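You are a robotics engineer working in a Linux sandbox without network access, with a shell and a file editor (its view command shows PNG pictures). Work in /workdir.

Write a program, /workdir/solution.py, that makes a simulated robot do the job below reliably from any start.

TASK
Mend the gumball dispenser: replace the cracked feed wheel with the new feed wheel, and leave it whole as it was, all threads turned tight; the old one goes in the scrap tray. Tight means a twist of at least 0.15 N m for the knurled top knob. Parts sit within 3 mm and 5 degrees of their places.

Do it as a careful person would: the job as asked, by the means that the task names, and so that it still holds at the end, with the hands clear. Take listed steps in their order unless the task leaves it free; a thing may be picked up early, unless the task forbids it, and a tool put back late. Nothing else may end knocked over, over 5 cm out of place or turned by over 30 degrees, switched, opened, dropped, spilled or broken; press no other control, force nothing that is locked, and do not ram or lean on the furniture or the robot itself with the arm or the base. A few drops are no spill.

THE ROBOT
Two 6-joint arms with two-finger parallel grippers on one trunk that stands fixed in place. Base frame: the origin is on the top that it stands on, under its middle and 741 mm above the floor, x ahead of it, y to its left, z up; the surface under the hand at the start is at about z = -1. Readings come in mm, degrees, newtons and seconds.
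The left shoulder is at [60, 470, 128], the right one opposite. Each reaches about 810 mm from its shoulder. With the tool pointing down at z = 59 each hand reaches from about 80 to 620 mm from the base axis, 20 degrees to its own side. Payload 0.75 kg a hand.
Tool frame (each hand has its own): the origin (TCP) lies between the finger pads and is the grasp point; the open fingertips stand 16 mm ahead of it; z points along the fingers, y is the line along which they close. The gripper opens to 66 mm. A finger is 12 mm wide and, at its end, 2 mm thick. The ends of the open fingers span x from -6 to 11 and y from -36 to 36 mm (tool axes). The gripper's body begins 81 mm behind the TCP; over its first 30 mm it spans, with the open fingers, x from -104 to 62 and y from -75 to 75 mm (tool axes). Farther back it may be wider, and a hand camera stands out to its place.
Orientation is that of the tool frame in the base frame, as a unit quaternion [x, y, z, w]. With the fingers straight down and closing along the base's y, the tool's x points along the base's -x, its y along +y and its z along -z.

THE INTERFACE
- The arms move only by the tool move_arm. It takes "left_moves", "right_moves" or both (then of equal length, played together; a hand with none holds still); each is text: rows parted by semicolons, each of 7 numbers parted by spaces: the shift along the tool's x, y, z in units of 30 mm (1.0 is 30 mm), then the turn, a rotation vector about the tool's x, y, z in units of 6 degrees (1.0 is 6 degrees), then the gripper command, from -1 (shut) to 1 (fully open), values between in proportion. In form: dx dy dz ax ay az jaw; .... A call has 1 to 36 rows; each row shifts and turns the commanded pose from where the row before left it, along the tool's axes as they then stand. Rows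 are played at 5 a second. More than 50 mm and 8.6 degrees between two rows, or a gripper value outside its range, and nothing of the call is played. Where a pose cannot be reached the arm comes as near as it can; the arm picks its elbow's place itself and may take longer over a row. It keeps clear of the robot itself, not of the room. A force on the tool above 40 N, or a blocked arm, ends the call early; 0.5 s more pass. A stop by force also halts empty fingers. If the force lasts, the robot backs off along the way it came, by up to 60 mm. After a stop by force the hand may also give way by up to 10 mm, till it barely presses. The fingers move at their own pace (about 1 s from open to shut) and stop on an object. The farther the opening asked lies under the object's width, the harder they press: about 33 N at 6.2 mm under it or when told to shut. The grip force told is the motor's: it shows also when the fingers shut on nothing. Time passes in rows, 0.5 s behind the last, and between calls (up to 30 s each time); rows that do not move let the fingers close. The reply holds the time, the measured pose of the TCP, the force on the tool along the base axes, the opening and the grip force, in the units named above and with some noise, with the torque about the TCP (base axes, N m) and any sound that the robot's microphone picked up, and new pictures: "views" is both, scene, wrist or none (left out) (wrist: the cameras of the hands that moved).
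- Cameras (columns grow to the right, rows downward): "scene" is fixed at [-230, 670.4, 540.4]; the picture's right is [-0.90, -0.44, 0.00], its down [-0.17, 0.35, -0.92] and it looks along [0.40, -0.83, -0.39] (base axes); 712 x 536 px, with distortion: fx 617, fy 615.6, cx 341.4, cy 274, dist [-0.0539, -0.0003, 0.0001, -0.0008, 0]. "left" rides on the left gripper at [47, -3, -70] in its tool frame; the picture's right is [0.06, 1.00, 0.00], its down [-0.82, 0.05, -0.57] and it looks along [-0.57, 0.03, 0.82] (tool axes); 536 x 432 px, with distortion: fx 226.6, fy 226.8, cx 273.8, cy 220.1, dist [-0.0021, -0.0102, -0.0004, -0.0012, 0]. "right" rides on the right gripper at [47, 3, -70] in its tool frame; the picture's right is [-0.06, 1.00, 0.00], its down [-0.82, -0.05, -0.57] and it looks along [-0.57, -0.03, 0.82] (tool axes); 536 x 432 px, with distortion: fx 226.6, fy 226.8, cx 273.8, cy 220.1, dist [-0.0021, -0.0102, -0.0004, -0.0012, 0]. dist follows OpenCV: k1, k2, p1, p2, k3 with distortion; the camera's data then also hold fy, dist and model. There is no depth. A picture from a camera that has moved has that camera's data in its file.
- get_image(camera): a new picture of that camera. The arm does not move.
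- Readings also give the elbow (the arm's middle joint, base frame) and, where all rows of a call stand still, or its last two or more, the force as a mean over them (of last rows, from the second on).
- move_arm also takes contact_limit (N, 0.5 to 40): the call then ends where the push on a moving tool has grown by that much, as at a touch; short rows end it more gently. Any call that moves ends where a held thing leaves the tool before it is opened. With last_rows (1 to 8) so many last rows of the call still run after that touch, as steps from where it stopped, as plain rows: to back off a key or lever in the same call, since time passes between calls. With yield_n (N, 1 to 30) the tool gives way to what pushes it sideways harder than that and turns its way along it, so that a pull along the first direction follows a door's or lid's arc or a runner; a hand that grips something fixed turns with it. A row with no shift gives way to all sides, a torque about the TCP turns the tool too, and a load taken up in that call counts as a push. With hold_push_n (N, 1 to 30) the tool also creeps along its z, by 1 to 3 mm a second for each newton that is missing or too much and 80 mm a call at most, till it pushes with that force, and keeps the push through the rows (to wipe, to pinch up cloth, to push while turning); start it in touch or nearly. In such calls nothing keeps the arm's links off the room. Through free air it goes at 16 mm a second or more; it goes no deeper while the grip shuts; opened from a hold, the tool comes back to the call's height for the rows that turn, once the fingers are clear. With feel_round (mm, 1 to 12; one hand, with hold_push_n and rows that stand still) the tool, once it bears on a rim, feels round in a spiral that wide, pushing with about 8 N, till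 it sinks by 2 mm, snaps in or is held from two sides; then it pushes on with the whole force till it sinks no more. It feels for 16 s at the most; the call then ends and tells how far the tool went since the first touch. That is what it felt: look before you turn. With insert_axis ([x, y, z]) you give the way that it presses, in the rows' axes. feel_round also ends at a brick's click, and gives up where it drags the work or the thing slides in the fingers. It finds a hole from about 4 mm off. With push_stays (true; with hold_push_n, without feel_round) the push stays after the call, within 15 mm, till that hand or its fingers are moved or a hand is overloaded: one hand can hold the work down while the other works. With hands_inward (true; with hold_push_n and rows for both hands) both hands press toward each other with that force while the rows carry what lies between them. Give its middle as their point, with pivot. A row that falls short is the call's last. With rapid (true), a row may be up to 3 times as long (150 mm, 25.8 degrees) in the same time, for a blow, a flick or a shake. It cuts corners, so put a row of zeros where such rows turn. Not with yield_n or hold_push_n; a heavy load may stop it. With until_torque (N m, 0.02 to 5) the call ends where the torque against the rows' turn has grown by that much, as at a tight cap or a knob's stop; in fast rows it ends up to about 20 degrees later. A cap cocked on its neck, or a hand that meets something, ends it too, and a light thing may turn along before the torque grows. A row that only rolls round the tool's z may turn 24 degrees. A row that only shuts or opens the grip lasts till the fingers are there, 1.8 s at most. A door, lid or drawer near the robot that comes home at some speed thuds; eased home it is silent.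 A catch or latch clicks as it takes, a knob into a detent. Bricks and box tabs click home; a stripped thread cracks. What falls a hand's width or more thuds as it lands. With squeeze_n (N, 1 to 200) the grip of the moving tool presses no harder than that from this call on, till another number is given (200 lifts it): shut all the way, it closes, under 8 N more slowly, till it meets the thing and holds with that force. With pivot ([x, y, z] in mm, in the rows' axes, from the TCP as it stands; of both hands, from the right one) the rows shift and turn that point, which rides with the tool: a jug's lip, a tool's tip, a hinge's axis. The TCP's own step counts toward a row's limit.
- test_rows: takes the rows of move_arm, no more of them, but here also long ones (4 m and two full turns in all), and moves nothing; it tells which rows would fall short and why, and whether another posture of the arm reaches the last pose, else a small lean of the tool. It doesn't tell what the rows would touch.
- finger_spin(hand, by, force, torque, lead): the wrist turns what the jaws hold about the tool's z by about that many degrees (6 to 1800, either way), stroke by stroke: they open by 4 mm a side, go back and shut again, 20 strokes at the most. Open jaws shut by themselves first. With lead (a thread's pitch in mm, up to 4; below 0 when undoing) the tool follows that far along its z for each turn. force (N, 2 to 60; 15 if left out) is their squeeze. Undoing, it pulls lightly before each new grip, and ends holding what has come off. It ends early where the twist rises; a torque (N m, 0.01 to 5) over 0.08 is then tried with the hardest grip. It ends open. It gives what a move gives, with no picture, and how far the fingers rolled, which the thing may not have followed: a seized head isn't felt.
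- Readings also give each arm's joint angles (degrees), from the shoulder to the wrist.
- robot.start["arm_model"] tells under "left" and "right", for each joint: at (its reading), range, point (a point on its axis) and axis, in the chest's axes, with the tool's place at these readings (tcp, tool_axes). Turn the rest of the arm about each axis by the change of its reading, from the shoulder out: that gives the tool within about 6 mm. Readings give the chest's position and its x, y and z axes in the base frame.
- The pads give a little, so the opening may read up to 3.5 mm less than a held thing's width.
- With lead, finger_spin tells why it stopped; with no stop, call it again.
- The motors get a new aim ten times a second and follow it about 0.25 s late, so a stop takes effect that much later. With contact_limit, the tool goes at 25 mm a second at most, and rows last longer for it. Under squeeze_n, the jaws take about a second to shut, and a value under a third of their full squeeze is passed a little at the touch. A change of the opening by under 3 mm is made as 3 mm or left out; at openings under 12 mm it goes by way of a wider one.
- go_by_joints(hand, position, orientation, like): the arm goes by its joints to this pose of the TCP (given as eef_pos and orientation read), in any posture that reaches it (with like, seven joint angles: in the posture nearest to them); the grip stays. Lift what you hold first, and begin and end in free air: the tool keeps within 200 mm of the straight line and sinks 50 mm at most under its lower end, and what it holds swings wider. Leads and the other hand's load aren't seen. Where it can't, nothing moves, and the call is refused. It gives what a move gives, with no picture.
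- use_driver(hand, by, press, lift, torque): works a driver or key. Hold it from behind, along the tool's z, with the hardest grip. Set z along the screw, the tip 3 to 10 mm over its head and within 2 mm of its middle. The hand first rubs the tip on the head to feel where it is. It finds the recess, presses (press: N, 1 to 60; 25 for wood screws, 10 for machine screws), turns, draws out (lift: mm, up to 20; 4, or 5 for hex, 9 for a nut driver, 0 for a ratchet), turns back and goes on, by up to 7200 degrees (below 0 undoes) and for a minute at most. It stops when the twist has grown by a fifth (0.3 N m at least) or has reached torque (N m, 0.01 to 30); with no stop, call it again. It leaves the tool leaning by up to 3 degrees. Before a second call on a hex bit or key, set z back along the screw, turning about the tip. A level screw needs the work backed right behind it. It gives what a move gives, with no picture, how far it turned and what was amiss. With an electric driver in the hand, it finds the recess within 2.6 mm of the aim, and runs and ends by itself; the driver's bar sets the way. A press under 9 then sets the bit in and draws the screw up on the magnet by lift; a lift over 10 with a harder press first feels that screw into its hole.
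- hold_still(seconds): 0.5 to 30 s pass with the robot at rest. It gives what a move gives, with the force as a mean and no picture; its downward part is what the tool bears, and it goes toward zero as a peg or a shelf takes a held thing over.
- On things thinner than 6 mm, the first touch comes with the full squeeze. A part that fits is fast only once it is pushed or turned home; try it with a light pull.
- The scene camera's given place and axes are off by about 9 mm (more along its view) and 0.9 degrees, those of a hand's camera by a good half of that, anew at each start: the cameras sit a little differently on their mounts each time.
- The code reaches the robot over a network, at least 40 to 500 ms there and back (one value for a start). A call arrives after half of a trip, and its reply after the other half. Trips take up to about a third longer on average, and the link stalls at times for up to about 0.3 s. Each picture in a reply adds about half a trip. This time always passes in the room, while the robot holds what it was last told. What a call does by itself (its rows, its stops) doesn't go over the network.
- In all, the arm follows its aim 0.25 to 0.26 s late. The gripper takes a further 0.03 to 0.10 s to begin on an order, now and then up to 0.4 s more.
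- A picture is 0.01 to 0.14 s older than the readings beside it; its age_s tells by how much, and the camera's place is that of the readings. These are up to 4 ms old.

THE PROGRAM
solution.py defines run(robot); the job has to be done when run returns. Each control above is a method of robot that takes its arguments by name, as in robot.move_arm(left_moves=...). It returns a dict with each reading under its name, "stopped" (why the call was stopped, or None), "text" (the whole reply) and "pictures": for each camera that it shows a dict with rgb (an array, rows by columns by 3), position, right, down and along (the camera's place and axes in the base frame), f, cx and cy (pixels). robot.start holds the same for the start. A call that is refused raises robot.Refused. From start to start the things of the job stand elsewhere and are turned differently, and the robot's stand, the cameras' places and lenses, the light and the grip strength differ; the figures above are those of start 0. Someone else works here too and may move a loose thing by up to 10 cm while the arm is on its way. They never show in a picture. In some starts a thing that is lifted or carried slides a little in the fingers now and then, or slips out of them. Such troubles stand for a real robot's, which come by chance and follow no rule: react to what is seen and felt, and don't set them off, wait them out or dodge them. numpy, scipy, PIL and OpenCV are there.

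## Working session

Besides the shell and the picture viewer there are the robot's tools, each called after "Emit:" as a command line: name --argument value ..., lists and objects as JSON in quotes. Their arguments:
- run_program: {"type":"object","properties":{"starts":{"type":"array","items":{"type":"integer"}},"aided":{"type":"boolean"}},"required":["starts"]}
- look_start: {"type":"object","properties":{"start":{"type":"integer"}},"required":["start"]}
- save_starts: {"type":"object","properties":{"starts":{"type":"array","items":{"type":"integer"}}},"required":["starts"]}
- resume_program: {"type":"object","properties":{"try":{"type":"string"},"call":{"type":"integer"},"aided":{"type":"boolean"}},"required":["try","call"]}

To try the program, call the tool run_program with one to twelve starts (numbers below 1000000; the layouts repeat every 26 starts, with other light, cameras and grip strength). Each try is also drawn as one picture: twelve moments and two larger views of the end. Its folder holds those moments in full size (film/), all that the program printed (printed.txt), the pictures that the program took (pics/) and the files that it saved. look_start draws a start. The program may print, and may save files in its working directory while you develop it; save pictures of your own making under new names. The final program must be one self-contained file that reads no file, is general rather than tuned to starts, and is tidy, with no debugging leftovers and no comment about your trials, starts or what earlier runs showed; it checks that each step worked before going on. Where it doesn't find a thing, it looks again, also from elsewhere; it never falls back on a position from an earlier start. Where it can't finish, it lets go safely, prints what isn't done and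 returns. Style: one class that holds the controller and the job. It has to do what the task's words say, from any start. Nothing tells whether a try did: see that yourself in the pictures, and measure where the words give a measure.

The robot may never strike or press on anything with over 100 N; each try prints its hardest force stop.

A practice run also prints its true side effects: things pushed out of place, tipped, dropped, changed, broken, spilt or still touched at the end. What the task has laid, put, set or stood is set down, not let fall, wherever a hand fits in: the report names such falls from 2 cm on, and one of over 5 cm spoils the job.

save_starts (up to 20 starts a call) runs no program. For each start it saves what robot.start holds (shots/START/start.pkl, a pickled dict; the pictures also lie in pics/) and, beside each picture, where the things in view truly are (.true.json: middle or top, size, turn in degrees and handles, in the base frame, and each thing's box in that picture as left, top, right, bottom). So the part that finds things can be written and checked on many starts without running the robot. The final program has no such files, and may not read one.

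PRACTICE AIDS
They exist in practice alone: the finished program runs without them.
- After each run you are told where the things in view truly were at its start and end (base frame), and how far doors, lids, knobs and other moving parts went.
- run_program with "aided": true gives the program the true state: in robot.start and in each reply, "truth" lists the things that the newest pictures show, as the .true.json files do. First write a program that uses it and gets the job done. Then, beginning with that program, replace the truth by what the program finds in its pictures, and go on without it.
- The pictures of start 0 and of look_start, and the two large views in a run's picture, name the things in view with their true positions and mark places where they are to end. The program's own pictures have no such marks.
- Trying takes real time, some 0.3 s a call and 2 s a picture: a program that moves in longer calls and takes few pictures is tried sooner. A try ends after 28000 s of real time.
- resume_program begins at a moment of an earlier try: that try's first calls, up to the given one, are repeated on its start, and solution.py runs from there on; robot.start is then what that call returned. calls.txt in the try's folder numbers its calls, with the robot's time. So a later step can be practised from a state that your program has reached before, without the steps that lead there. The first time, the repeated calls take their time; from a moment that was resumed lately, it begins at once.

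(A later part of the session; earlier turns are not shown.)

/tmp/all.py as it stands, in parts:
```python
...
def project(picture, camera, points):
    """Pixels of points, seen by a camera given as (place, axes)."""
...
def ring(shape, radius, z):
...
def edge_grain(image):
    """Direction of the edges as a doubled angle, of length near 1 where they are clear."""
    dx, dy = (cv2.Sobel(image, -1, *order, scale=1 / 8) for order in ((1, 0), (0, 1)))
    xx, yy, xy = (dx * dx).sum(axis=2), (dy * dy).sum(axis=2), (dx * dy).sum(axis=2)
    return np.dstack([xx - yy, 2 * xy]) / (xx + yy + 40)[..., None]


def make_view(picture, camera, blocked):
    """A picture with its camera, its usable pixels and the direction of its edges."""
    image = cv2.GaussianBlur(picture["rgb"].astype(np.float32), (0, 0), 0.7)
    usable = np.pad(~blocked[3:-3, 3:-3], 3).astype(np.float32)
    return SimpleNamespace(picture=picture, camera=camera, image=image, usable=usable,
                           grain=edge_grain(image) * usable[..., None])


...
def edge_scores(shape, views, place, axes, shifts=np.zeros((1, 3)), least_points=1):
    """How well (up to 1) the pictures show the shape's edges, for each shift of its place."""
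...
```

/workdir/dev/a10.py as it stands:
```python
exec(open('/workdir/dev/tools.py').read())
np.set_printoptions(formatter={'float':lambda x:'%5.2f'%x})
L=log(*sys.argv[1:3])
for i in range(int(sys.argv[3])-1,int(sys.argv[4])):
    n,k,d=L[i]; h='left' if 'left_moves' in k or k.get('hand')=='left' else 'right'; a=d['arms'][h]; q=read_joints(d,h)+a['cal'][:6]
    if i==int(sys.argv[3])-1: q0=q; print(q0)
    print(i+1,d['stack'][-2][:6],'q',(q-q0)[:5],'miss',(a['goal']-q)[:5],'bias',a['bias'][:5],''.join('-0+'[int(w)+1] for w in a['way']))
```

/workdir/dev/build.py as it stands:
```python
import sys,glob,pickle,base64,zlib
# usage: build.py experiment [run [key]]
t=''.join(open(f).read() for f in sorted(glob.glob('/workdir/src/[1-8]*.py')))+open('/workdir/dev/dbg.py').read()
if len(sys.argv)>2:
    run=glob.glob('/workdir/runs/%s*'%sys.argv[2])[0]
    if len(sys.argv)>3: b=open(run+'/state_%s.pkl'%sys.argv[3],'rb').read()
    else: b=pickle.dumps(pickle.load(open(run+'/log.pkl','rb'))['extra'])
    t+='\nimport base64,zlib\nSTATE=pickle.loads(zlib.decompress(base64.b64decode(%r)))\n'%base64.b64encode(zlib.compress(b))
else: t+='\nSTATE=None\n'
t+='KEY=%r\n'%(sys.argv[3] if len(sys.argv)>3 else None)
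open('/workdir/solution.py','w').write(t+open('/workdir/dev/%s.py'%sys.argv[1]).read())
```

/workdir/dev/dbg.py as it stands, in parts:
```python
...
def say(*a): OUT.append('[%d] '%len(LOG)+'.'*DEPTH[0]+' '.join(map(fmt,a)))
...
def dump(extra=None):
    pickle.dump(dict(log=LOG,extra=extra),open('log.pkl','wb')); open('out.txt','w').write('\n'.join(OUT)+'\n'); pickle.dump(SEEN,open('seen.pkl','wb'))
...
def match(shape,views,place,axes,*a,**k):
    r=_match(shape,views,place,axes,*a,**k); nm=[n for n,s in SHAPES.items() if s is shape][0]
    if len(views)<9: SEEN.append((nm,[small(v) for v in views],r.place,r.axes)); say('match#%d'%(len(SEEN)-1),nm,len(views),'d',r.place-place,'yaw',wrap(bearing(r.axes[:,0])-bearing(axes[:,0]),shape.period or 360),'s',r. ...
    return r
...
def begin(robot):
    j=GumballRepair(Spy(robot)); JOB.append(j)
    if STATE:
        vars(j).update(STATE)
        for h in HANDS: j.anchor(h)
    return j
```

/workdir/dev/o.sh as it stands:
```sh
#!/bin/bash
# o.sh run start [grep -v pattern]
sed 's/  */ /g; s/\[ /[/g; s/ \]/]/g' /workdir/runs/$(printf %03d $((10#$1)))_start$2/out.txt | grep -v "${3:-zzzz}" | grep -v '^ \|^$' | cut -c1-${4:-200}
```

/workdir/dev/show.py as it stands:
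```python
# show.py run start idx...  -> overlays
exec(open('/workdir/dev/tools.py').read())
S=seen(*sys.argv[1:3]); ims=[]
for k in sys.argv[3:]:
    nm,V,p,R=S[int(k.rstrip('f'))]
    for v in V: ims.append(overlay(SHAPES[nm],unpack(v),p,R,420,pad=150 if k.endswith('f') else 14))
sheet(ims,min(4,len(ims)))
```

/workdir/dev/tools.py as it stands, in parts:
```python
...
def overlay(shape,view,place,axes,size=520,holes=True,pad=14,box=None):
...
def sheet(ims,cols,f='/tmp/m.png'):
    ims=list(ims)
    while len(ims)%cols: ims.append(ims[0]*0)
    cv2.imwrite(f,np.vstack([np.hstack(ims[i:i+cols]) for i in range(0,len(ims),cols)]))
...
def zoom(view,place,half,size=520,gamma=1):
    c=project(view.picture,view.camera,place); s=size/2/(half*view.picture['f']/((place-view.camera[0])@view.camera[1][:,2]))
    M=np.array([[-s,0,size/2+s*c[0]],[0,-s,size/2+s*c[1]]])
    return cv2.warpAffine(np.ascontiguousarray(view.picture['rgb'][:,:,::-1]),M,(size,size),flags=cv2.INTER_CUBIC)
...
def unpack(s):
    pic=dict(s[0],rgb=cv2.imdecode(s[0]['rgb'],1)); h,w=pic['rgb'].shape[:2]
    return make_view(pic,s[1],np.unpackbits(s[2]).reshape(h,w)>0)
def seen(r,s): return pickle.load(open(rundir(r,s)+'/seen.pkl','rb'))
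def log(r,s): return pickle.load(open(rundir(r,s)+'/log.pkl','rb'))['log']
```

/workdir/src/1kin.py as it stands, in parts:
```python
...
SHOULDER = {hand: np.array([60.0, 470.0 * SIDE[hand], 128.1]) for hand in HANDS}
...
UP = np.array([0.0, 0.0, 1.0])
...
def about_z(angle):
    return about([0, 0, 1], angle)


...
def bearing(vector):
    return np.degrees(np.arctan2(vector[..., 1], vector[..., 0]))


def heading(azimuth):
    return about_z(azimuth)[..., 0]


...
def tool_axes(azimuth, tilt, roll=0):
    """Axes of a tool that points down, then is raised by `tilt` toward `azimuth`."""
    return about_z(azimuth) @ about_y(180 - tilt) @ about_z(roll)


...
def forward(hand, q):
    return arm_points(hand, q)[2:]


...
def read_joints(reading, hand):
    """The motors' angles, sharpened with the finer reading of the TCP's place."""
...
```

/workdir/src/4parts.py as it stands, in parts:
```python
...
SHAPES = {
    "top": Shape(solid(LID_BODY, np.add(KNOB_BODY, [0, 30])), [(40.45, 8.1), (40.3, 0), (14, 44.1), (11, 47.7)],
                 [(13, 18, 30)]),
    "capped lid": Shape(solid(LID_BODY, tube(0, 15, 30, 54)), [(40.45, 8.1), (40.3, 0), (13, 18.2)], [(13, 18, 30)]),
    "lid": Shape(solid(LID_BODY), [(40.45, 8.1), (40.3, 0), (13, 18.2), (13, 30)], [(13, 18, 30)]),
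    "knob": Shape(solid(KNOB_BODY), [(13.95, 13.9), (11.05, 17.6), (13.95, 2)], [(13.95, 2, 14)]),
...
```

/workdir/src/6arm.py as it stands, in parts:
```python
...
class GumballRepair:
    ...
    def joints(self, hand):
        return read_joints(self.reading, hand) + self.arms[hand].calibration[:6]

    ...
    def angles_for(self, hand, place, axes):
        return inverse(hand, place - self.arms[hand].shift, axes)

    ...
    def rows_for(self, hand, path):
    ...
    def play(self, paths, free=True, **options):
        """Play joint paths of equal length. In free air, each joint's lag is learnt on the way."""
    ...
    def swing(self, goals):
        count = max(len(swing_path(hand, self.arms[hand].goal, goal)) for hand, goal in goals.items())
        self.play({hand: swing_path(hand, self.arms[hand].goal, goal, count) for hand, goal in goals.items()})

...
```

```bash
cd /workdir && cat > dev/a12.py <<'E'
exec(open('/workdir/dev/tools.py').read())
np.set_printoptions(precision=1)
L=log(*sys.argv[1:3])
for i in range(int(sys.argv[3])-1,int(sys.argv[4])):
    n,k,d=L[i]; h='left' if 'left_moves' in k or k.get('hand')=='left' else 'right'; a=d['arms'][h]; p=forward(h,read_joints(d,h)+a['cal'][:6])[0]+a['shift']
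    print(i+1,d['stack'][-3][:6],p,'F',*[round(x) for x in d[h+'_wrist_force']],'w',d[h+'_width'],*['%s %d %d %d y%d t%d'%(w,*t['centre'],t['yaw'],t['tilt']) for w in sys.argv[5:] for t in d.get('truth') or [] if t['name'].split()[0 if 'wheel' in t['name'] else -1]==w and 'centre' in t])
E
python3 dev/a12.py 18 0 129 136 plate new; python3 dev/a12.py 18 0 153 163 plate new; python3 dev/show.py 18 0 22f 21f 16 13f 18
```

```text
129 line [158.1  -9.4 138.6] F 0 -1 3 w 28.5 plate 166 -13 120 y-112 t2 new 165 -12 102 y127 t0
130 line [158.1  -9.2 135.2] F -1 -1 3 w 28.5 plate 166 -13 117 y-112 t2 new 165 -12 102 y127 t0
131 line [158.1  -9.7 131.1] F -2 -1 4 w 28.5 plate 166 -13 113 y-112 t2 new 165 -12 102 y127 t0
132 line [157.8  -9.7 128.1] F -2 1 5 w 28.5 plate 166 -13 110 y-112 t2 new 165 -12 102 y127 t0
133 line [157.1  -9.8 126.3] F -2 2 6 w 28.5 plate 165 -13 108 y-111 t1 new 165 -12 102 y127 t0
134 line [157.   -9.2 124.5] F -4 4 9 w 28.1 plate 165 -13 106 y-110 t4 new 165 -12 102 y127 t0
135 line [156.9  -9.8 124.6] F -4 9 12 w 28.1 plate 165 -14 107 y-110 t4 new 165 -13 102 y127 t0
136 line [157.5  -9.3 124.9] F -1 3 -4 w 28.1 plate 165 -13 107 y-110 t4 new 165 -13 102 y127 t0
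153 line [158.7 -10.6 141.8] F -1 0 6 w 28.1 plate 166 -13 124 y-112 t1 new 165 -12 102 y126 t0
154 line [158.8 -10.5 138.5] F -1 -1 4 w 28.1 plate 166 -13 120 y-112 t1 new 165 -12 102 y126 t0
155 line [158.8 -10.4 134.6] F 0 0 4 w 28.1 plate 166 -13 117 y-112 t1 new 165 -12 102 y126 t0
156 line [158.8 -10.2 131.1] F -1 -1 3 w 28.1 plate 166 -13 113 y-112 t1 new 165 -12 102 y126 t0
157 line [158.7 -10.4 127.6] F -1 0 5 w 28.1 plate 166 -13 110 y-112 t1 new 165 -12 102 y126 t0
158 line [158.  -10.1 126.2] F -3 2 7 w 28.1 plate 165 -13 108 y-111 t1 new 165 -12 102 y126 t0
159 line [157.5  -9.7 124.1] F -2 6 10 w 28.1 plate 165 -13 106 y-111 t4 new 165 -12 102 y126 t0
160 line [157.1 -10.7 124.3] F -5 9 15 w 28.1 plate 165 -14 107 y-111 t4 new 165 -13 102 y126 t0
161 line [157.9  -9.5 125.5] F 0 1 -4 w 28.1 plate 165 -12 108 y-110 t4 new 165 -13 102 y126 t0
162 set_op [157.6  -9.8 126. ] F 0 -2 -2 w 42.2 plate 165 -13 104 y-110 t0 new 165 -13 102 y126 t0
163 line [155.8  -4.9 135.7] F 1 -8 -2 w 42.2 plate 165 -13 104 y-110 t0 new 165 -13 102 y126 t0
```

View /tmp/m.png

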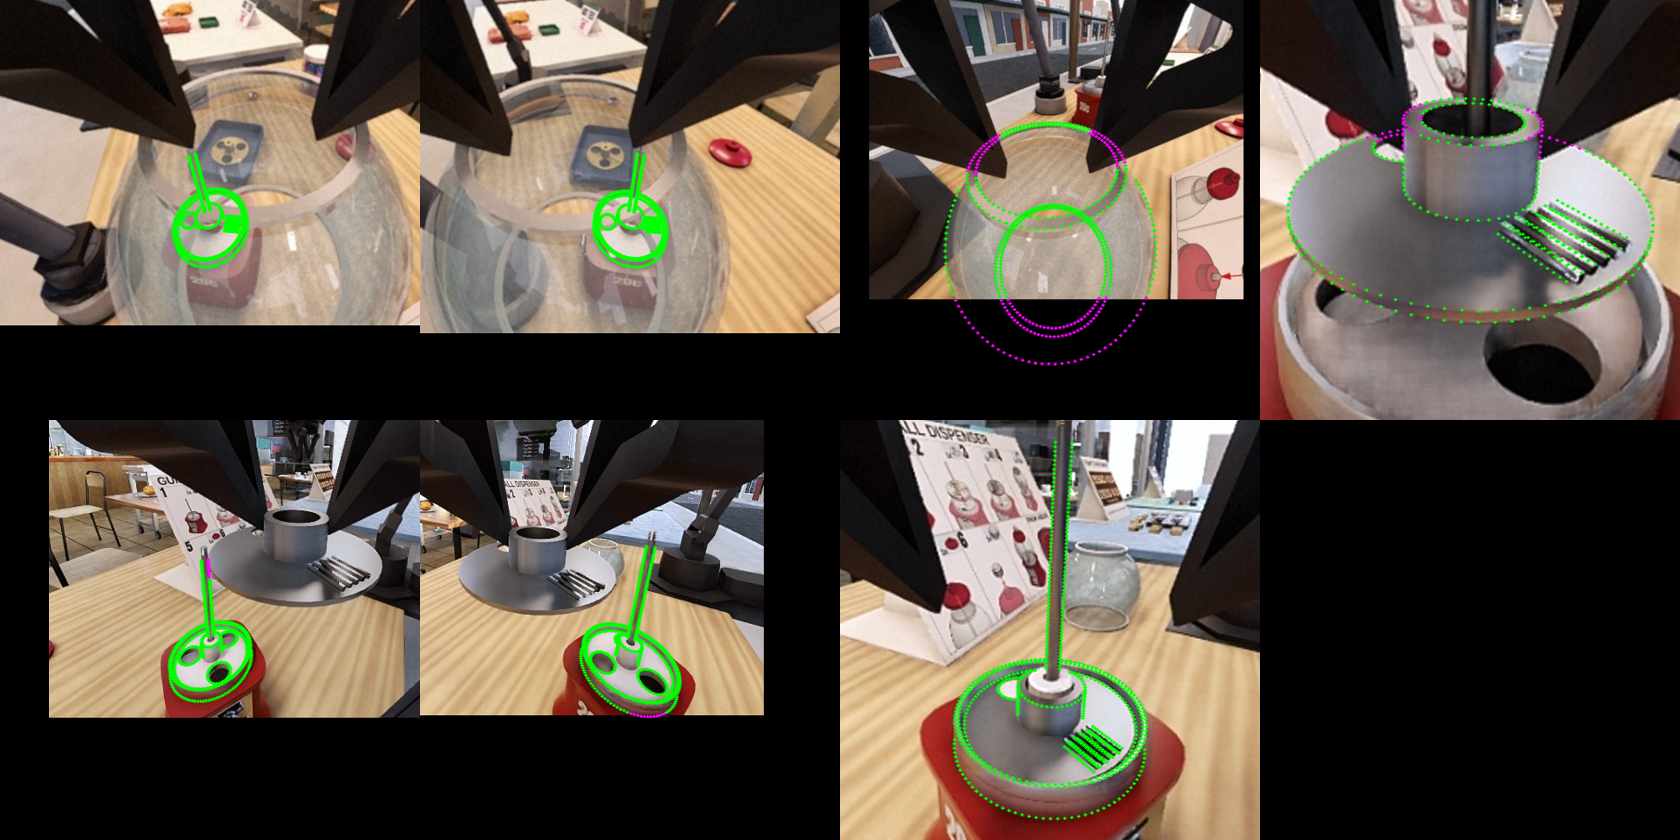

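```bash
cd /workdir && python3 dev/a10.py 18 0 113 131; python3 dev/a10.py 18 0 139 149
```

```text
[-84.73  5.94 107.75 29.18 31.16 -43.24]
113 play q [ 0.00  0.00  0.00  0.00  0.00] miss [ 0.18  0.58 -0.72 -0.51  0.62] bias [ 0.00 -0.31  0.39 -0.09 -0.55] -+++--
114 play q [ 0.17  0.45 -0.48 -0.30  0.56] miss [ 0.00  0.13 -0.24 -0.23  0.05] bias [ 0.12  0.10 -0.12 -0.45 -0.12] ++--++
115 play q [ 0.30  0.70 -0.86 -0.49  0.27] miss [-0.06 -0.12  0.14  0.05 -0.08] bias [ 0.13  0.19 -0.29 -0.61 -0.08] ++---+
116 play q [ 0.14  0.70 -0.86 -0.49  0.68] miss [-0.03 -0.12  0.14  0.09  0.23] bias [ 0.08  0.19 -0.29 -0.57 -0.14] -+-++-
117 play q [ 0.14  0.70 -0.84 -0.49  0.69] miss [-0.03 -0.12  0.12  0.09  0.21] bias [ 0.06  0.19 -0.29 -0.51  0.02] -+-++-
118 play q [ 0.14  0.69 -0.83 -0.29  0.69] miss [-0.04 -0.11  0.11 -0.05  0.18] bias [ 0.06  0.19 -0.29 -0.45  0.17] -+-++-
119 play q [ 0.14  0.70 -0.86 -0.29  1.08] miss [-0.03 -0.12  0.14 -0.07 -0.22] bias [ 0.04  0.19 -0.29 -0.48  0.27] -+--++
120 play q [ 0.04  0.78 -0.94 -0.49  1.09] miss [ 0.07 -0.20  0.22  0.09 -0.19] bias [ 0.02  0.19 -0.29 -0.53  0.12] -+---+
121 play q [ 0.14  0.78 -1.04 -0.69  0.99] miss [-0.03 -0.20  0.32  0.44 -0.09] bias [ 0.06  0.19 -0.29 -0.46 -0.02] -+-+--
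122 play q [ 0.11  0.76 -1.04  0.01  1.29] miss [-0.03 -0.18  0.32 -0.53 -0.07] bias [ 0.06  0.19 -0.29 -0.16 -0.02] -+-++-
123 play q [ 0.10  0.76 -1.04 -0.30  1.29] miss [-0.02 -0.18  0.32 -0.30 -0.09] bias [ 0.04  0.19 -0.29 -0.53 -0.07] -+---+
124 play q [ 0.09  0.76 -1.04 -1.30  0.89] miss [-0.01 -0.18  0.32  0.71  0.30] bias [ 0.04  0.19 -0.29 -0.74 -0.13] -+---+
125 play q [ 0.11  0.76 -1.04 -0.99  0.89] miss [-0.03 -0.18  0.32  0.42  0.31] bias [ 0.04  0.19 -0.29 -0.24  0.08] -+-++-
126 play q [ 0.08  0.78 -1.13 -0.50  1.69] miss [-0.00 -0.20  0.41 -0.07 -0.49] bias [ 0.04  0.19 -0.29 -0.08  0.27] -+-++-
127 play q [ 0.35  0.99 -0.64 -0.19  0.19] miss [-0.08 -0.15  0.44 -0.03 -0.43] bias [ 0.04  0.19 -0.29 -0.08  0.27] ++++--
128 play q [ 0.41  1.38 -0.26  0.41 -0.53] miss [-0.13 -0.26  0.42 -0.09 -0.28] bias [ 0.04  0.19 -0.29 -0.08  0.27] ++++--
129 play q [ 0.39  1.43  0.38  1.00 -1.12] miss [-0.12 -0.02  0.15 -0.12 -0.25] bias [ 0.04  0.19 -0.29 -0.08  0.27] ++++--
130 play q [ 0.39  1.68  0.78  1.60 -1.71] miss [-0.12  0.02  0.10 -0.15 -0.22] bias [ 0.04  0.19 -0.29 -0.08  0.27] ++++--
131 play q [ 0.37  2.10  1.07  2.31 -2.30] miss [-0.10 -0.10  0.15 -0.26 -0.18] bias [ 0.04  0.19 -0.29 -0.08  0.27] ++++--
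[-82.82  7.24 104.41 19.98 34.84 -31.54]
139 play q [ 0.00  0.00  0.00  0.00  0.00] miss [-0.12  0.13 -0.10 -0.03 -0.09] bias [ 0.04  0.19 -0.29 -0.08  0.27] ++--++
140 play q [ 0.08  0.19 -0.13 -0.40 -0.32] miss [-0.13 -0.06  0.03  0.17  0.02] bias [-0.04  0.28 -0.36 -0.10  0.21] -+----
141 play q [-0.21  0.27 -0.13  0.30 -0.31] miss [ 0.05 -0.14  0.03 -0.20  0.29] bias [-0.14  0.28 -0.36  0.01  0.22] -+-++-
142 play q [-0.24  0.39 -0.29  0.29  0.50] miss [ 0.08 -0.27  0.19  0.05 -0.48] bias [-0.10  0.28 -0.36 -0.12  0.43] -+-+++
143 play q [-0.21  0.39 -0.65  0.09  0.73] miss [ 0.05 -0.27  0.09 -0.14 -0.02] bias [-0.10  0.28 -0.36 -0.09  0.09] -+--++
144 play q [-0.21  0.38 -0.66  0.09  0.73] miss [ 0.05 -0.26  0.09 -0.30  0.11] bias [-0.10  0.28 -0.29 -0.19  0.08] -+--++
145 play q [-0.24  0.41 -0.78 -0.61  1.01] miss [ 0.05 -0.29  0.22  0.37 -0.16] bias [-0.10  0.28 -0.29 -0.40  0.16] ++--++
146 play q [-0.23  0.41 -0.31  0.29  0.09] miss [ 0.11 -0.29  0.21 -0.34 -0.18] bias [-0.07  0.28 -0.29 -0.14  0.05] +-++--
147 play q [-0.22  0.42 -0.20  0.09 -0.00] miss [ 0.10 -0.29  0.10 -0.12 -0.09] bias [ 0.01  0.07 -0.14 -0.38 -0.07] +-+--+
148 play q [-0.09  0.41 -0.19 -0.10  0.00] miss [-0.03 -0.29  0.09  0.07 -0.09] bias [ 0.08 -0.13 -0.08 -0.46 -0.13] +-+--+
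149 play q [-0.09  0.37 -0.19 -0.10  0.01] miss [-0.03 -0.25  0.10  0.07 -0.10] bias [ 0.06 -0.33 -0.01 -0.42 -0.18] --++-+
```

```bash
cd /workdir && cat > dev/e16.py <<'E'
def run(robot):
    j=begin(robot); h='left'; A=j.arms[h]
    def rows(g): j.play({h:[g]},free=False)
    def slow(g): j.play({h:np.linspace(A.goal,g,6)[1:]},free=False)
    def byj(g): j.rows_for(h,[g]); j.reading=j.robot.go_by_joints(hand=h,position=A.aim[0].tolist(),orientation=Rotation.from_matrix(A.aim[1]).as_quat().tolist())
    try:
        p,R=SHOULDER[h]*[1,1,0]+450*heading(-30.)+270*UP,tool_axes(-30.,30.); q=j.angles_for(h,p,R); say(q)
        j.swing({h:q}); A.bias[:]=0; A.way[:]=0; A.goal=q=j.joints(h)
        for k in (4,0,2):
            e=np.eye(6)[k]
            for f in (rows,slow,byj):
                D=[]; t=j.reading['time']
                for i in range(10): g=q+e*(-1)**i*.5; f(g); D.append((j.joints(h)-g)[k])
                say(k,f.__name__,'+',' '.join('%d'%round(100*d) for d in D[::2]),'| -',' '.join('%d'%round(100*d) for d in D[1::2]),'dt',(j.reading['time']-t)/10)
            for f in (rows,byj):
                D=[]; f(q-e); f(q-.5*e)
                for i in range(14): g=q+e*(i*.06-.44); f(g); D.append((j.joints(h)-g)[k])
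                say(k,f.__name__,'ramp',' '.join('%d'%round(100*d) for d in D))
            rows(q); A.way[:]=0
    except Exception: say(traceback.format_exc()[-700:])
    finally: dump()
E
python3 dev/build.py e16 014_start31 unscrew
```

```text
(no output)
```

Emit:
resume_program --try "014_start31" --call 24 --aided true

```text
start 31: the program ran to its end; ended at 238 s after 194 calls; force stops 0; side effects: none; picture: runs/019_start31/film.png
truly, at the start (base frame, mm): red machine base middle [306.0, -23.0, 108.0], turned -24.0 degrees; new feed wheel middle [90.0, -284.0, 9.0], turned -130.0 degrees; brush plate middle [307.0, -21.0, 99.0], turned -24.0 degrees; gumball globe middle [307.0, -21.0, 136.0], turned -24.0 degrees; globe lid middle [307.0, -21.0, 199.0], turned -24.0 degrees; knurled top knob middle [307.0, -21.0, 223.0], turned -24.0 degrees; cracked feed wheel middle [307.0, -21.0, 97.0], turned -24.0 degrees; scrap tray top [61.0, 179.0, -2.0], turned -20.0 degrees; scrap tray middle [61.0, 179.0, 8.0], turned -110.0 degrees; gumball refill jar middle [481.0, 346.0, 59.0], turned -86.0 degrees
truly, at the end (base frame, mm): red machine base middle [306.0, -23.0, 108.0], turned -24.0 degrees; new feed wheel middle [90.0, -284.0, 9.0], turned -130.0 degrees; brush plate middle [307.0, -21.0, 99.0], turned -24.0 degrees; gumball globe middle [307.0, -21.0, 136.0], turned -24.0 degrees; globe lid middle [307.0, -21.0, 199.0], turned -24.0 degrees; knurled top knob middle [307.0, -21.0, 223.0], turned -24.0 degrees; cracked feed wheel middle [307.0, -21.0, 97.0], turned -24.0 degrees; scrap tray top [61.0, 179.0, -2.0], turned -20.0 degrees; gumball refill jar middle [481.0, 346.0, 59.0], turned -86.0 degrees; leaflet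 middle [493.0, -444.0, 127.0], turned -99.0 degrees
```

```bash
cd /workdir && dev/o.sh 19 31
```

```text
[4] [-29.9 -1.8 89.2 -0.1 62.6 0.1]
[15] 4 rows + -19 11 -38 -37 -16 | - -9 44 45 21 -8 dt 0.83
[25] 4 slow + 22 -26 -8 2 -16 | - 3 33 12 10 13 dt 1.61
[35] 4 byj + 14 12 -38 23 -9 | - 32 41 32 1 22 dt 0.84
[51] 4 rows ramp -2 -8 23 18 12 6 0 -6 -12 -18 6 1 -5 -11
[67] 4 byj ramp 27 21 15 9 3 -3 -9 23 19 13 7 1 -5 -11
[78] 0 rows + -17 -20 -11 -24 -26 | - 2 6 12 10 14 dt 0.81
[88] 0 slow + -2 -6 -9 -8 -3 | - 3 1 2 0 11 dt 1.61
[98] 0 byj + -12 -16 -16 -20 -13 | - 9 12 12 18 13 dt 0.86
[114] 0 rows ramp -6 -12 -5 0 -7 -13 -19 -10 -16 -7 -13 -1 -8 -3
[130] 0 byj ramp -16 -1 -7 -5 -9 -15 -11 -16 -22 -13 -19 -7 -13 -19
[141] 2 rows + -27 13 -6 -8 13 | - 3 -8 -3 20 11 dt 0.81
[151] 2 slow + 14 4 13 15 3 | - 11 -15 -27 20 -16 dt 1.62
[161] 2 byj + -8 12 -21 -27 -24 | - -7 -10 -2 2 6 dt 0.84
[177] 2 rows ramp 7 1 -5 -11 -17 7 1 -2 -8 -14 7 0 -5 -11
[193] 2 byj ramp -25 -23 -19 -24 -6 -12 -11 -6 7 1 27 22 17 11
```

```bash
cd /workdir
cat > dev/t20.py <<'E'
exec(open('/workdir/dev/tools.py').read())
S=seen(18,0); ims=[]
for g,m in ((21,22),(30,31),(48,49)):
    _,GV,gp,gR=S[g]; c=GV[0][1]; lp,lR=(gp-c[0])@c[1],c[1].T@gR
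    nm,V,p,R=S[m]; R=about_z(159.)
    for masked in (0,1):
      for gain in (1,2,3):
        W=[]
        for v in V:
            v=unpack(v); mask=np.zeros(v.usable.shape,np.uint8)
            if masked:
                for r,z in SHAPES['globe'].rings:
                    cv2.polylines(mask,[project(v.picture,(np.zeros(3),np.eye(3)),lp+ring(SHAPES['globe'],r,z)[0]@lR.T).astype(np.int32)],True,1,13)
            w=make_view(v.picture,v.camera,(v.usable<.5)|(mask>0)); w.image=w.image*gain; w.grain=edge_grain(w.image)*w.usable[...,None]; W.append(w)
        r=match(SHAPES[nm],W,np.array([158.3,-12.8,-2.]),R); o=match(SHAPES[nm],W,np.array([178.3,-32.8,-2.]),R)
        print(m,masked,gain,r.place,'%.0f %.2f'%(bearing(r.axes[:,0]),r.score),[round(float(edge_scores(SHAPES[nm],[w],r.place,r.axes)[0]),2) for w in W],'false %.2f'%o.score)
    if g==21: ims+=[zoom(w,r.place+110*UP,70,420) for w in W]+[overlay(SHAPES[nm],w,r.place,r.axes,420) for w in W]
sheet(ims,4)
E
python3 dev/t20.py
```

```text
22 0 1 [159.04 -13.69  -1.  ] -20 0.30 [0.33, 0.27] false 0.12
22 0 2 [159.09 -13.57  -1.17] -20 0.34 [0.38, 0.3] false 0.15
22 0 3 [159.12 -13.53  -1.23] -20 0.34 [0.39, 0.3] false 0.16
22 1 1 [158.84 -13.91  -3.31] 164 0.56 [0.52, 0.59] false 0.18
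22 1 2 [158.86 -13.76  -3.58] 159 0.64 [0.61, 0.67] false 0.24
22 1 3 [158.86 -13.73  -3.66] 159 0.66 [0.63, 0.69] false 0.26
31 0 1 [158.81 -14.01  -1.19] 179 0.32 [0.28, 0.36] false 0.09
31 0 2 [158.84 -14.    -0.97] 177 0.35 [0.31, 0.39] false 0.12
31 0 3 [158.87 -13.99  -1.08] -21 0.36 [0.4, 0.32] false 0.13
31 1 1 [158.67 -14.22  -2.17] 79 0.51 [0.5, 0.52] false 0.15
31 1 2 [158.72 -14.22  -2.2 ] 78 0.58 [0.57, 0.6] false 0.18
31 1 3 [158.74 -14.22  -2.21] 78 0.61 [0.6, 0.62] false 0.20
49 0 1 [158.77 -13.35  -2.83] 160 0.30 [0.26, 0.34] false 0.14
49 0 2 [158.83 -13.27  -2.89] 159 0.34 [0.31, 0.37] false 0.17
49 0 3 [158.84 -13.22  -2.91] 159 0.35 [0.32, 0.38] false 0.18
49 1 1 [158.74 -13.57  -3.28] -17 0.54 [0.51, 0.57] false 0.18
49 1 2 [158.8  -13.52  -3.29] -18 0.63 [0.59, 0.67] false 0.23
49 1 3 [158.83 -13.48  -3.34] -18 0.66 [0.62, 0.7] false 0.25
```

View /tmp/m.png

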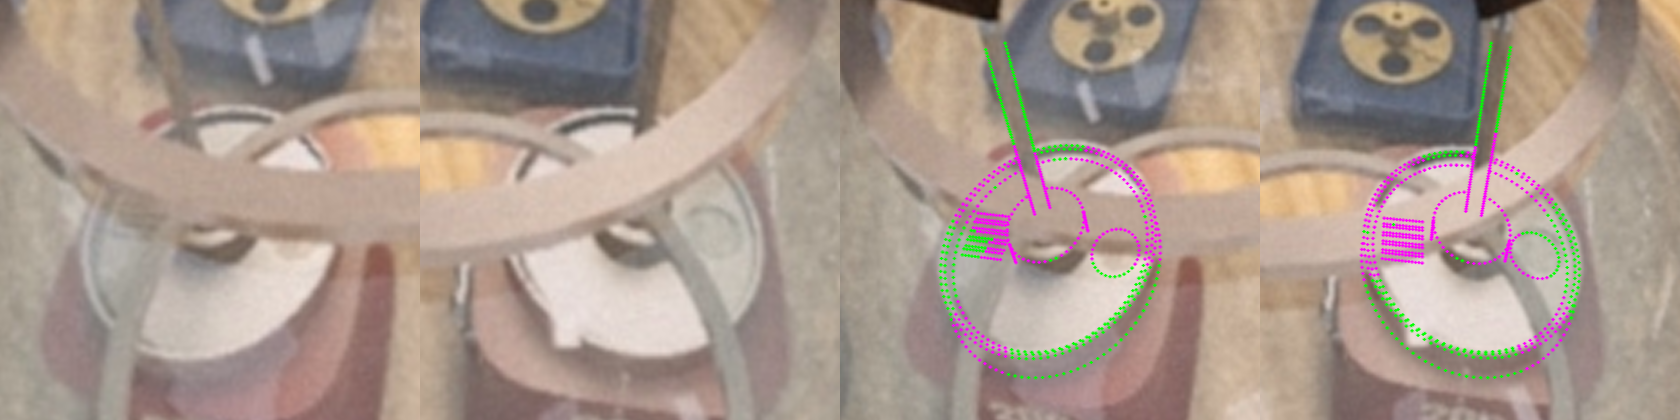

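```bash
cd /workdir && ls . src dev && wc -l src/*.py && cat src/1kin.py src/2cal.py
```

```text
.:
cache
dev
pics
runs
shots
solution.py
src
src_014
start0
stock
summ.py

dev:
a10.py
a11.py
a12.py
a2.py
a3.py
a4.py
a5.py
a6.py
a7.py
a8.py
a9.py
ba.py
base.py
build.py
dbg.py
e1.py
e10.py
e11.py
e12.py
e13.py
e14.py
e15.py
e16.py
e2.py
e3.py
e4.py
e5.py
e6.py
e7.py
e8.py
e9.py
ed.py
fitk.py
fitk2.py
mont.py
o.sh
out.sh
prep.py
show.py
stock.py
t1.py
t10.py
t11.py
t12.py
t13.py
t14.py
t15.py
t16.py
t17.py
t18.py
t19.py
t2.py
t20.py
t3.py
t4.py
t5.py
t6.py
t7.py
t8.py
t9.py
t_cal.py
tools.py

src:
1kin.py
2cal.py
3vis.py
4parts.py
6arm.py
7room.py
8job.py
  161 src/1kin.py
  137 src/2cal.py
  266 src/3vis.py
   97 src/4parts.py
  219 src/6arm.py
  208 src/7room.py
  383 src/8job.py
 1471 total
"""Mend the gumball dispenser: take it apart, swap the feed wheel, and build it up again.

Lengths are in mm, angles in degrees, and places in the robot's base frame.
"""
import itertools
from contextlib import suppress
from dataclasses import dataclass, replace
from types import SimpleNamespace

import cv2
import numpy as np
from scipy import ndimage, signal
from scipy.spatial.transform import Rotation

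# ---------------------------------------------------------------------------------- kinematics

HANDS = ("left", "right")
SIDE = {"left": 1, "right": -1}
SHOULDER = {hand: np.array([60.0, 470.0 * SIDE[hand], 128.1]) for hand in HANDS}
UPPER_ARM, UPPER_ARM_CRANK, FOREARM, WRIST_TO_TCP = 305.85, 11.227, 300.0, 199.75
JOINT_LOW = np.array([-170, -70, 17, -100, 14, -168])
JOINT_HIGH = np.array([170, 66, 160, 100, 123, 168])
DEAD_BAND = np.array([0.1, 0.79, 0.38, 0.14, 0.17, 0.12])  # how far friction keeps a joint behind its aim
SAG = np.array([0, 0.155, 0.069, 0.4, 0.057, 0])  # how far it sags, for each mm that a degree of it lifts the hand
STIFFNESS = np.array([0.75, 4.6, 4.0, 1.4, 0.65, 0.18])  # N m for each degree that it lags
UP = np.array([0.0, 0.0, 1.0])


def turn(vector):
    """Rotation matrix of a rotation vector."""
    return cv2.Rodrigues(np.radians(np.asarray(vector, float)))[0]


def turn_vector(matrix):
    return Rotation.from_matrix(matrix).as_rotvec(degrees=True)


def about(axis, angle):
    """Rotation matrices for any array of angles."""
    cross, angle = np.cross(np.eye(3), axis), np.radians(angle)[..., None, None]
    return np.eye(3) + np.sin(angle) * cross + (1 - np.cos(angle)) * (cross @ cross)


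def about_y(angle):
    return about([0, 1, 0], angle)


def about_z(angle):
    return about([0, 0, 1], angle)


def unit(vector):
    return vector / np.linalg.norm(vector, axis=-1, keepdims=True)


def wrap(angle, period=360):
    return (angle + period / 2) % period - period / 2


def bearing(vector):
    return np.degrees(np.arctan2(vector[..., 1], vector[..., 0]))


def heading(azimuth):
    return about_z(azimuth)[..., 0]


def lean(axes):
    """Angle between the z of these axes and the upright."""
    return np.degrees(np.arccos(np.clip(axes[..., 2, 2], -1, 1)))


def apart(a, b):
    """Level distance between places."""
    return np.linalg.norm(np.asarray(a)[..., :2] - np.asarray(b)[..., :2], axis=-1)


def tool_axes(azimuth, tilt, roll=0):
    """Axes of a tool that points down, then is raised by `tilt` toward `azimuth`."""
    return about_z(azimuth) @ about_y(180 - tilt) @ about_z(roll)


def swung(hand, place, angle):
    """A place turned about an arm's waist."""
    return SHOULDER[hand] + about_z(angle) @ (place - SHOULDER[hand])


def arm_points(hand, q):
    """Elbow, wrist, TCP and tool axes at the joint angles q."""
    q = np.moveaxis(q, -1, 0)
    waist = about_z(q[0])
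    forearm = waist @ about_y(q[1] + q[2])
    axes = forearm @ about_z(q[3]) @ about_y(q[4]) @ about_z(q[5])
    elbow = SHOULDER[hand] + UPPER_ARM * (waist @ about_y(q[1] + UPPER_ARM_CRANK))[..., 2]
    wrist = elbow + FOREARM * forearm[..., 2]
    return elbow, wrist, wrist + WRIST_TO_TCP * axes[..., 2], axes


def forward(hand, q):
    return arm_points(hand, q)[2:]


def inverse(hand, place, axes):
    """Joint angles for a tool pose; beyond reach, those of the stretched arm."""
    wrist = place - WRIST_TO_TCP * axes[..., 2] - SHOULDER[hand]
    span = np.linalg.norm(wrist, axis=-1)
    slope = np.degrees(np.arccos(wrist[..., 2] / span))
    lift, bend = (np.degrees(np.arccos(np.clip((a * a + span * span - b * b) / (2 * a * span), -1, 1)))
                  for a, b in ((UPPER_ARM, FOREARM), (FOREARM, UPPER_ARM)))
    waist, shoulder = bearing(wrist), slope - lift - UPPER_ARM_CRANK
    rest = about_y(-slope - bend) @ about_z(-waist) @ axes
    return np.stack([waist, shoulder, slope + bend - shoulder, bearing(rest[..., 2]), lean(rest),
                     bearing(rest[..., 2, :] * [-1, 1, 0])], axis=-1)


def joint_margin(q):
    return np.minimum(q - JOINT_LOW, JOINT_HIGH - q).min(axis=-1)


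def within_reach(hand, place, axes):
    """These tool axes, leant no more than the arm needs to reach the place."""
    angles = np.array(sorted(range(-25, 50), key=abs))
    leant = about(np.cross(heading(bearing(place - SHOULDER[hand])), UP), angles) @ axes
    return leant[np.minimum(joint_margin(inverse(hand, place, leant)), 3).argmax()]


def swing_path(hand, start, goal, count=0):
    """An eased path in joint space, in steps that fit a row."""
    places, axes = forward(hand, np.linspace(start, goal, 9))
    longest = max(np.linalg.norm(places[1:] - places[:-1], axis=1).max() / 26,
                  np.linalg.norm(turn_vector(axes[1:] @ axes[:-1].transpose(0, 2, 1)), axis=1).max() / 5.5)
    count = max(count, int(8 * longest * np.pi / 2) + 2)
    return start + (goal - start) * np.sin(np.linspace(0, np.pi / 2, count + 1)[1:, None]) ** 2


def line_path(hand, start, place, axes, step):
    """The joint angles along a straight way of the tool."""
    start_place, start_axes = forward(hand, start)
    shift, spin = place - start_place, turn_vector(axes @ start_axes.T)
    shares = np.linspace(0, 1, int(max(np.linalg.norm(shift) / step, np.linalg.norm(spin) / 5)) + 2)[1:, None]
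    return inverse(hand, start_place + shares * shift, np.array([turn(part) for part in shares * spin]) @ start_axes)


def slopes(function, x, step=1e-3):
    """A vector function's value and its Jacobian."""
    value = function(x)
    return value, np.stack([(function(x + step * e) - value) / step for e in np.eye(len(x))], axis=1)


def read_pose(reading, hand):
    return np.array(reading[hand + "_eef_pos"]), Rotation.from_quat(reading[hand + "_orientation"]).as_matrix()


def read_joints(reading, hand):
    """The motors' angles, sharpened with the finer reading of the TCP's place."""
    mirror = -SIDE[hand]
    q = np.delete(reading[hand + "_joint angles"], 2) * [mirror, 1, 1, mirror, 1, mirror]
    place, jacobian = slopes(lambda angles: forward(hand, angles)[0], q)
    miss = np.array(reading[hand + "_eef_pos"]) - place
    return q + jacobian.T @ np.linalg.solve(jacobian @ jacobian.T + 12 * np.eye(3), miss)


# ------------------------------------------------------------------- cameras and self-calibration

FINGER_CORNER = np.array([-2.1, 33.0, 15.65])  # inner corner of an open fingertip, tool frame
FINGER_HULL = np.array([[-2.1, 0, 15.7], [6.5, 0, 15.7], [6.5, 2.5, 15.7], [-18, 0, -75],
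                        [22, 0, -50], [22, 16, -40], [25, 20, -55], [-18, 20, -75],
                        [25, 10, -46], [25, 30, -46], [25, 30, -62], [25, 10, -62]])
CALIBRATION_SPREAD = np.array([0.01, 0.3, 0.4, 3, 3, 3, 6, 6, 6, 0.6, 0.6, 0.6])


def project(picture, camera, points):
    """Pixels of points, seen by a camera given as (place, axes)."""
    local = (points - camera[0]) @ camera[1]
    depth = np.maximum(local[..., 2], 1e-3)
    x, y = (np.clip(local[..., i] / depth, -1.45, 1.45) for i in (0, 1))
    k1, k2, p1, p2, k3 = picture["dist"]
    r2 = x * x + y * y
    gain = 1 + r2 * (k1 + r2 * (k2 + r2 * k3))
    return np.stack([picture["cx"] + picture["f"] * (x * gain + 2 * p1 * x * y + p2 * (r2 + 2 * x * x)),
                     picture["cy"] + picture["fy"] * (y * gain + p1 * (r2 + 2 * y * y) + 2 * p2 * x * y)], -1)


def sight_lines(picture, pixels):
    """Unit directions of pixels in the camera's axes."""
    lens = np.array([[picture["f"], 0, picture["cx"]], [0, picture["fy"], picture["cy"]], [0, 0, 1]])
    flat = cv2.undistortPoints(np.asarray(pixels, float).reshape(-1, 1, 2), lens, np.asarray(picture["dist"], float))
    return unit(np.c_[flat[:, 0], np.ones(len(flat))])


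def sample(image, pixels):
    """Interpolated values of an image; zero outside it."""
    flat = pixels.reshape(-1, 2).astype(np.float32)
    padded = np.resize(flat, (len(flat) // 1000 + 1, 1000, 2))
    values = cv2.remap(image, padded, None, cv2.INTER_LINEAR)
    return values.reshape(-1, *image.shape[2:])[:len(flat)].reshape(pixels.shape[:-1] + image.shape[2:])


def told_camera(picture):
    axes = np.c_[picture["right"], picture["down"], picture["along"]]
    return np.asarray(picture["position"], float), Rotation.from_matrix(axes).as_matrix()


def camera_mount(nominal, calibration):
    return nominal[0] + calibration[6:9], turn(calibration[9:]) @ nominal[1]


def hand_camera(hand, q, nominal, calibration):
    place, axes = forward(hand, q + calibration[:6])
    shift, mount = camera_mount(nominal, calibration)
    return place + axes @ shift, axes @ mount


def find_fingers(pictures):
    """The open fingers stay dark in all pictures: their mask and the pixels of their tip corners."""
    grey = np.array([p["rgb"].mean(axis=2) for p in pictures], np.float32)
    bright = np.sort(grey, axis=0)[len(grey) // 2:].mean(axis=0)
    rows, columns = bright.shape
    middle = bright[rows // 3:2 * rows // 3, columns // 5:4 * columns // 5]
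    dark = ndimage.binary_opening(bright < np.mean(np.percentile(middle, [8, 70])) - 8, iterations=2)
    labels = ndimage.label(dark)[0]
    mask, corners = np.zeros(dark.shape, bool), []
    for inward, half in ((1, labels[rows // 2:, :columns // 2]), (-1, labels[rows // 2:, columns // 2:])):
        finger = labels == np.bincount(half[half > 0]).argmax()
        mask |= finger
        span = np.flatnonzero(finger[:3 * rows // 4, columns // 5:4 * columns // 5].any(axis=1))
        edge = []
        for row in span:
            last = np.flatnonzero(finger[row])[::inward][-1]
            strip = bright[row, last + inward * np.arange(-3, 6)]
            share = np.clip((strip[-2:].mean() - strip) / max(strip[-2:].mean() - strip[:2].min(), 1), 0, 1)
            edge.append(last + inward * (share.sum() - 3.5))
        edge = np.array(edge)
        row = span[np.argmax(ndimage.median_filter(inward * edge + 0.12 * span, 7))]
        for _ in range(2):
            tip, side = (np.polyfit(span[near], edge[near], 1)
                         for near in (abs(span - row + 8.5) < 6.5, abs(span - row - 22) < 19))
            row = np.clip(np.roots(tip - side)[0], row - 3, row + 3)
        corners.append([np.polyval(side, row), row])
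    return ndimage.binary_dilation(ndimage.binary_fill_holes(mask), iterations=4), np.array(corners)


def finger_mask(picture, mount, width):
    """The pixels that the fingers cover at an opening."""
    mask = np.zeros(picture["rgb"].shape[:2], np.uint8)
    for side in (-1, 1):
        local = ((FINGER_HULL + [0, width / 2, 0]) * [1, side, 1] - mount[0]) @ mount[1]
        pixels = local[:, :2] / np.maximum(local[:, 2:], 1) * picture["f"] + [picture["cx"], picture["cy"]]
        for piece in (pixels[:8], pixels[8:]):
            cv2.fillConvexPoly(mask, cv2.convexHull(pixels.round().astype(np.int32)), 1)
    return ndimage.binary_dilation(mask, iterations=3)


def match_features(pictures, fingers):
    """Features that two pictures share: the pictures' numbers and the two sight lines."""
    sift = cv2.SIFT_create(1800, contrastThreshold=0.012, enable_precise_upscale=True)
    free = (~ndimage.binary_dilation(fingers, iterations=4)).astype(np.uint8)
    lines, marks = [], []
    for picture in pictures:
        keys, mark = sift.detectAndCompute(cv2.cvtColor(picture["rgb"], cv2.COLOR_RGB2GRAY), free)
        lines.append(sight_lines(picture, [key.pt for key in keys]))
        marks.append(np.sqrt(mark / mark.sum(axis=1, keepdims=True)))
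    found = []
    for i, j in itertools.combinations(range(len(pictures)), 2):
        unlike = 1 - marks[i] @ marks[j].T
        best, two = unlike.argmin(axis=1), np.partition(unlike, 1, axis=1)
        sure = np.flatnonzero(two[:, 0] < 0.55 * two[:, 1])
        if len(sure) >= 12:
            found.append((np.full(len(sure), i), np.full(len(sure), j), lines[i][sure], lines[j][best[sure]]))
    return [np.concatenate(column) for column in zip(*found)]


def calibrate(hand, views, nominal, fingers, corners):
    """Joint offsets and camera mount errors that make the sight lines of shared features meet.

    Also gives the number of features that agree with them.
    """
    first, second, lines_a, lines_b = match_features([v.picture for v in views], fingers)
    tips = FINGER_CORNER * [[1, -1, 1], [1, 1, 1]]
    picture = views[0].picture

    def misses(calibration):
        places, axes = map(np.array, zip(*(hand_camera(hand, v.q, nominal, calibration) for v in views)))
        a, b = np.einsum("nij,nj->ni", axes[first], lines_a), np.einsum("nij,nj->ni", axes[second], lines_b)
        base = places[second] - places[first]
        across_a, across_b = np.cross(base, a), np.cross(base, b)
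        gap = (across_a * b).sum(axis=1) / np.sqrt((across_a ** 2 + across_b ** 2).sum(axis=1) + 1)
        tip_miss = project(picture, camera_mount(nominal, calibration), tips) - corners
        return np.r_[gap * picture["f"], tip_miss.ravel() * 5, calibration / CALIBRATION_SPREAD]

    calibration, count = np.zeros(12), len(first)
    for scale in (16, 8, 8, 4, 4, 2, 2, 1, 1, 0.6, 0.6, 0.5, 0.5, 0.5, 0.5, 0.5):
        miss, jacobian = slopes(misses, calibration)
        weight = np.ones(len(miss))
        weight[:count] = 0.7 / scale / (1 + (miss[:count] / (1.5 * scale)) ** 2)
        calibration -= np.linalg.lstsq(jacobian * weight[:, None], miss * weight, rcond=None)[0]
    return calibration, int((np.abs(miss[:count]) < 0.5).sum())
```

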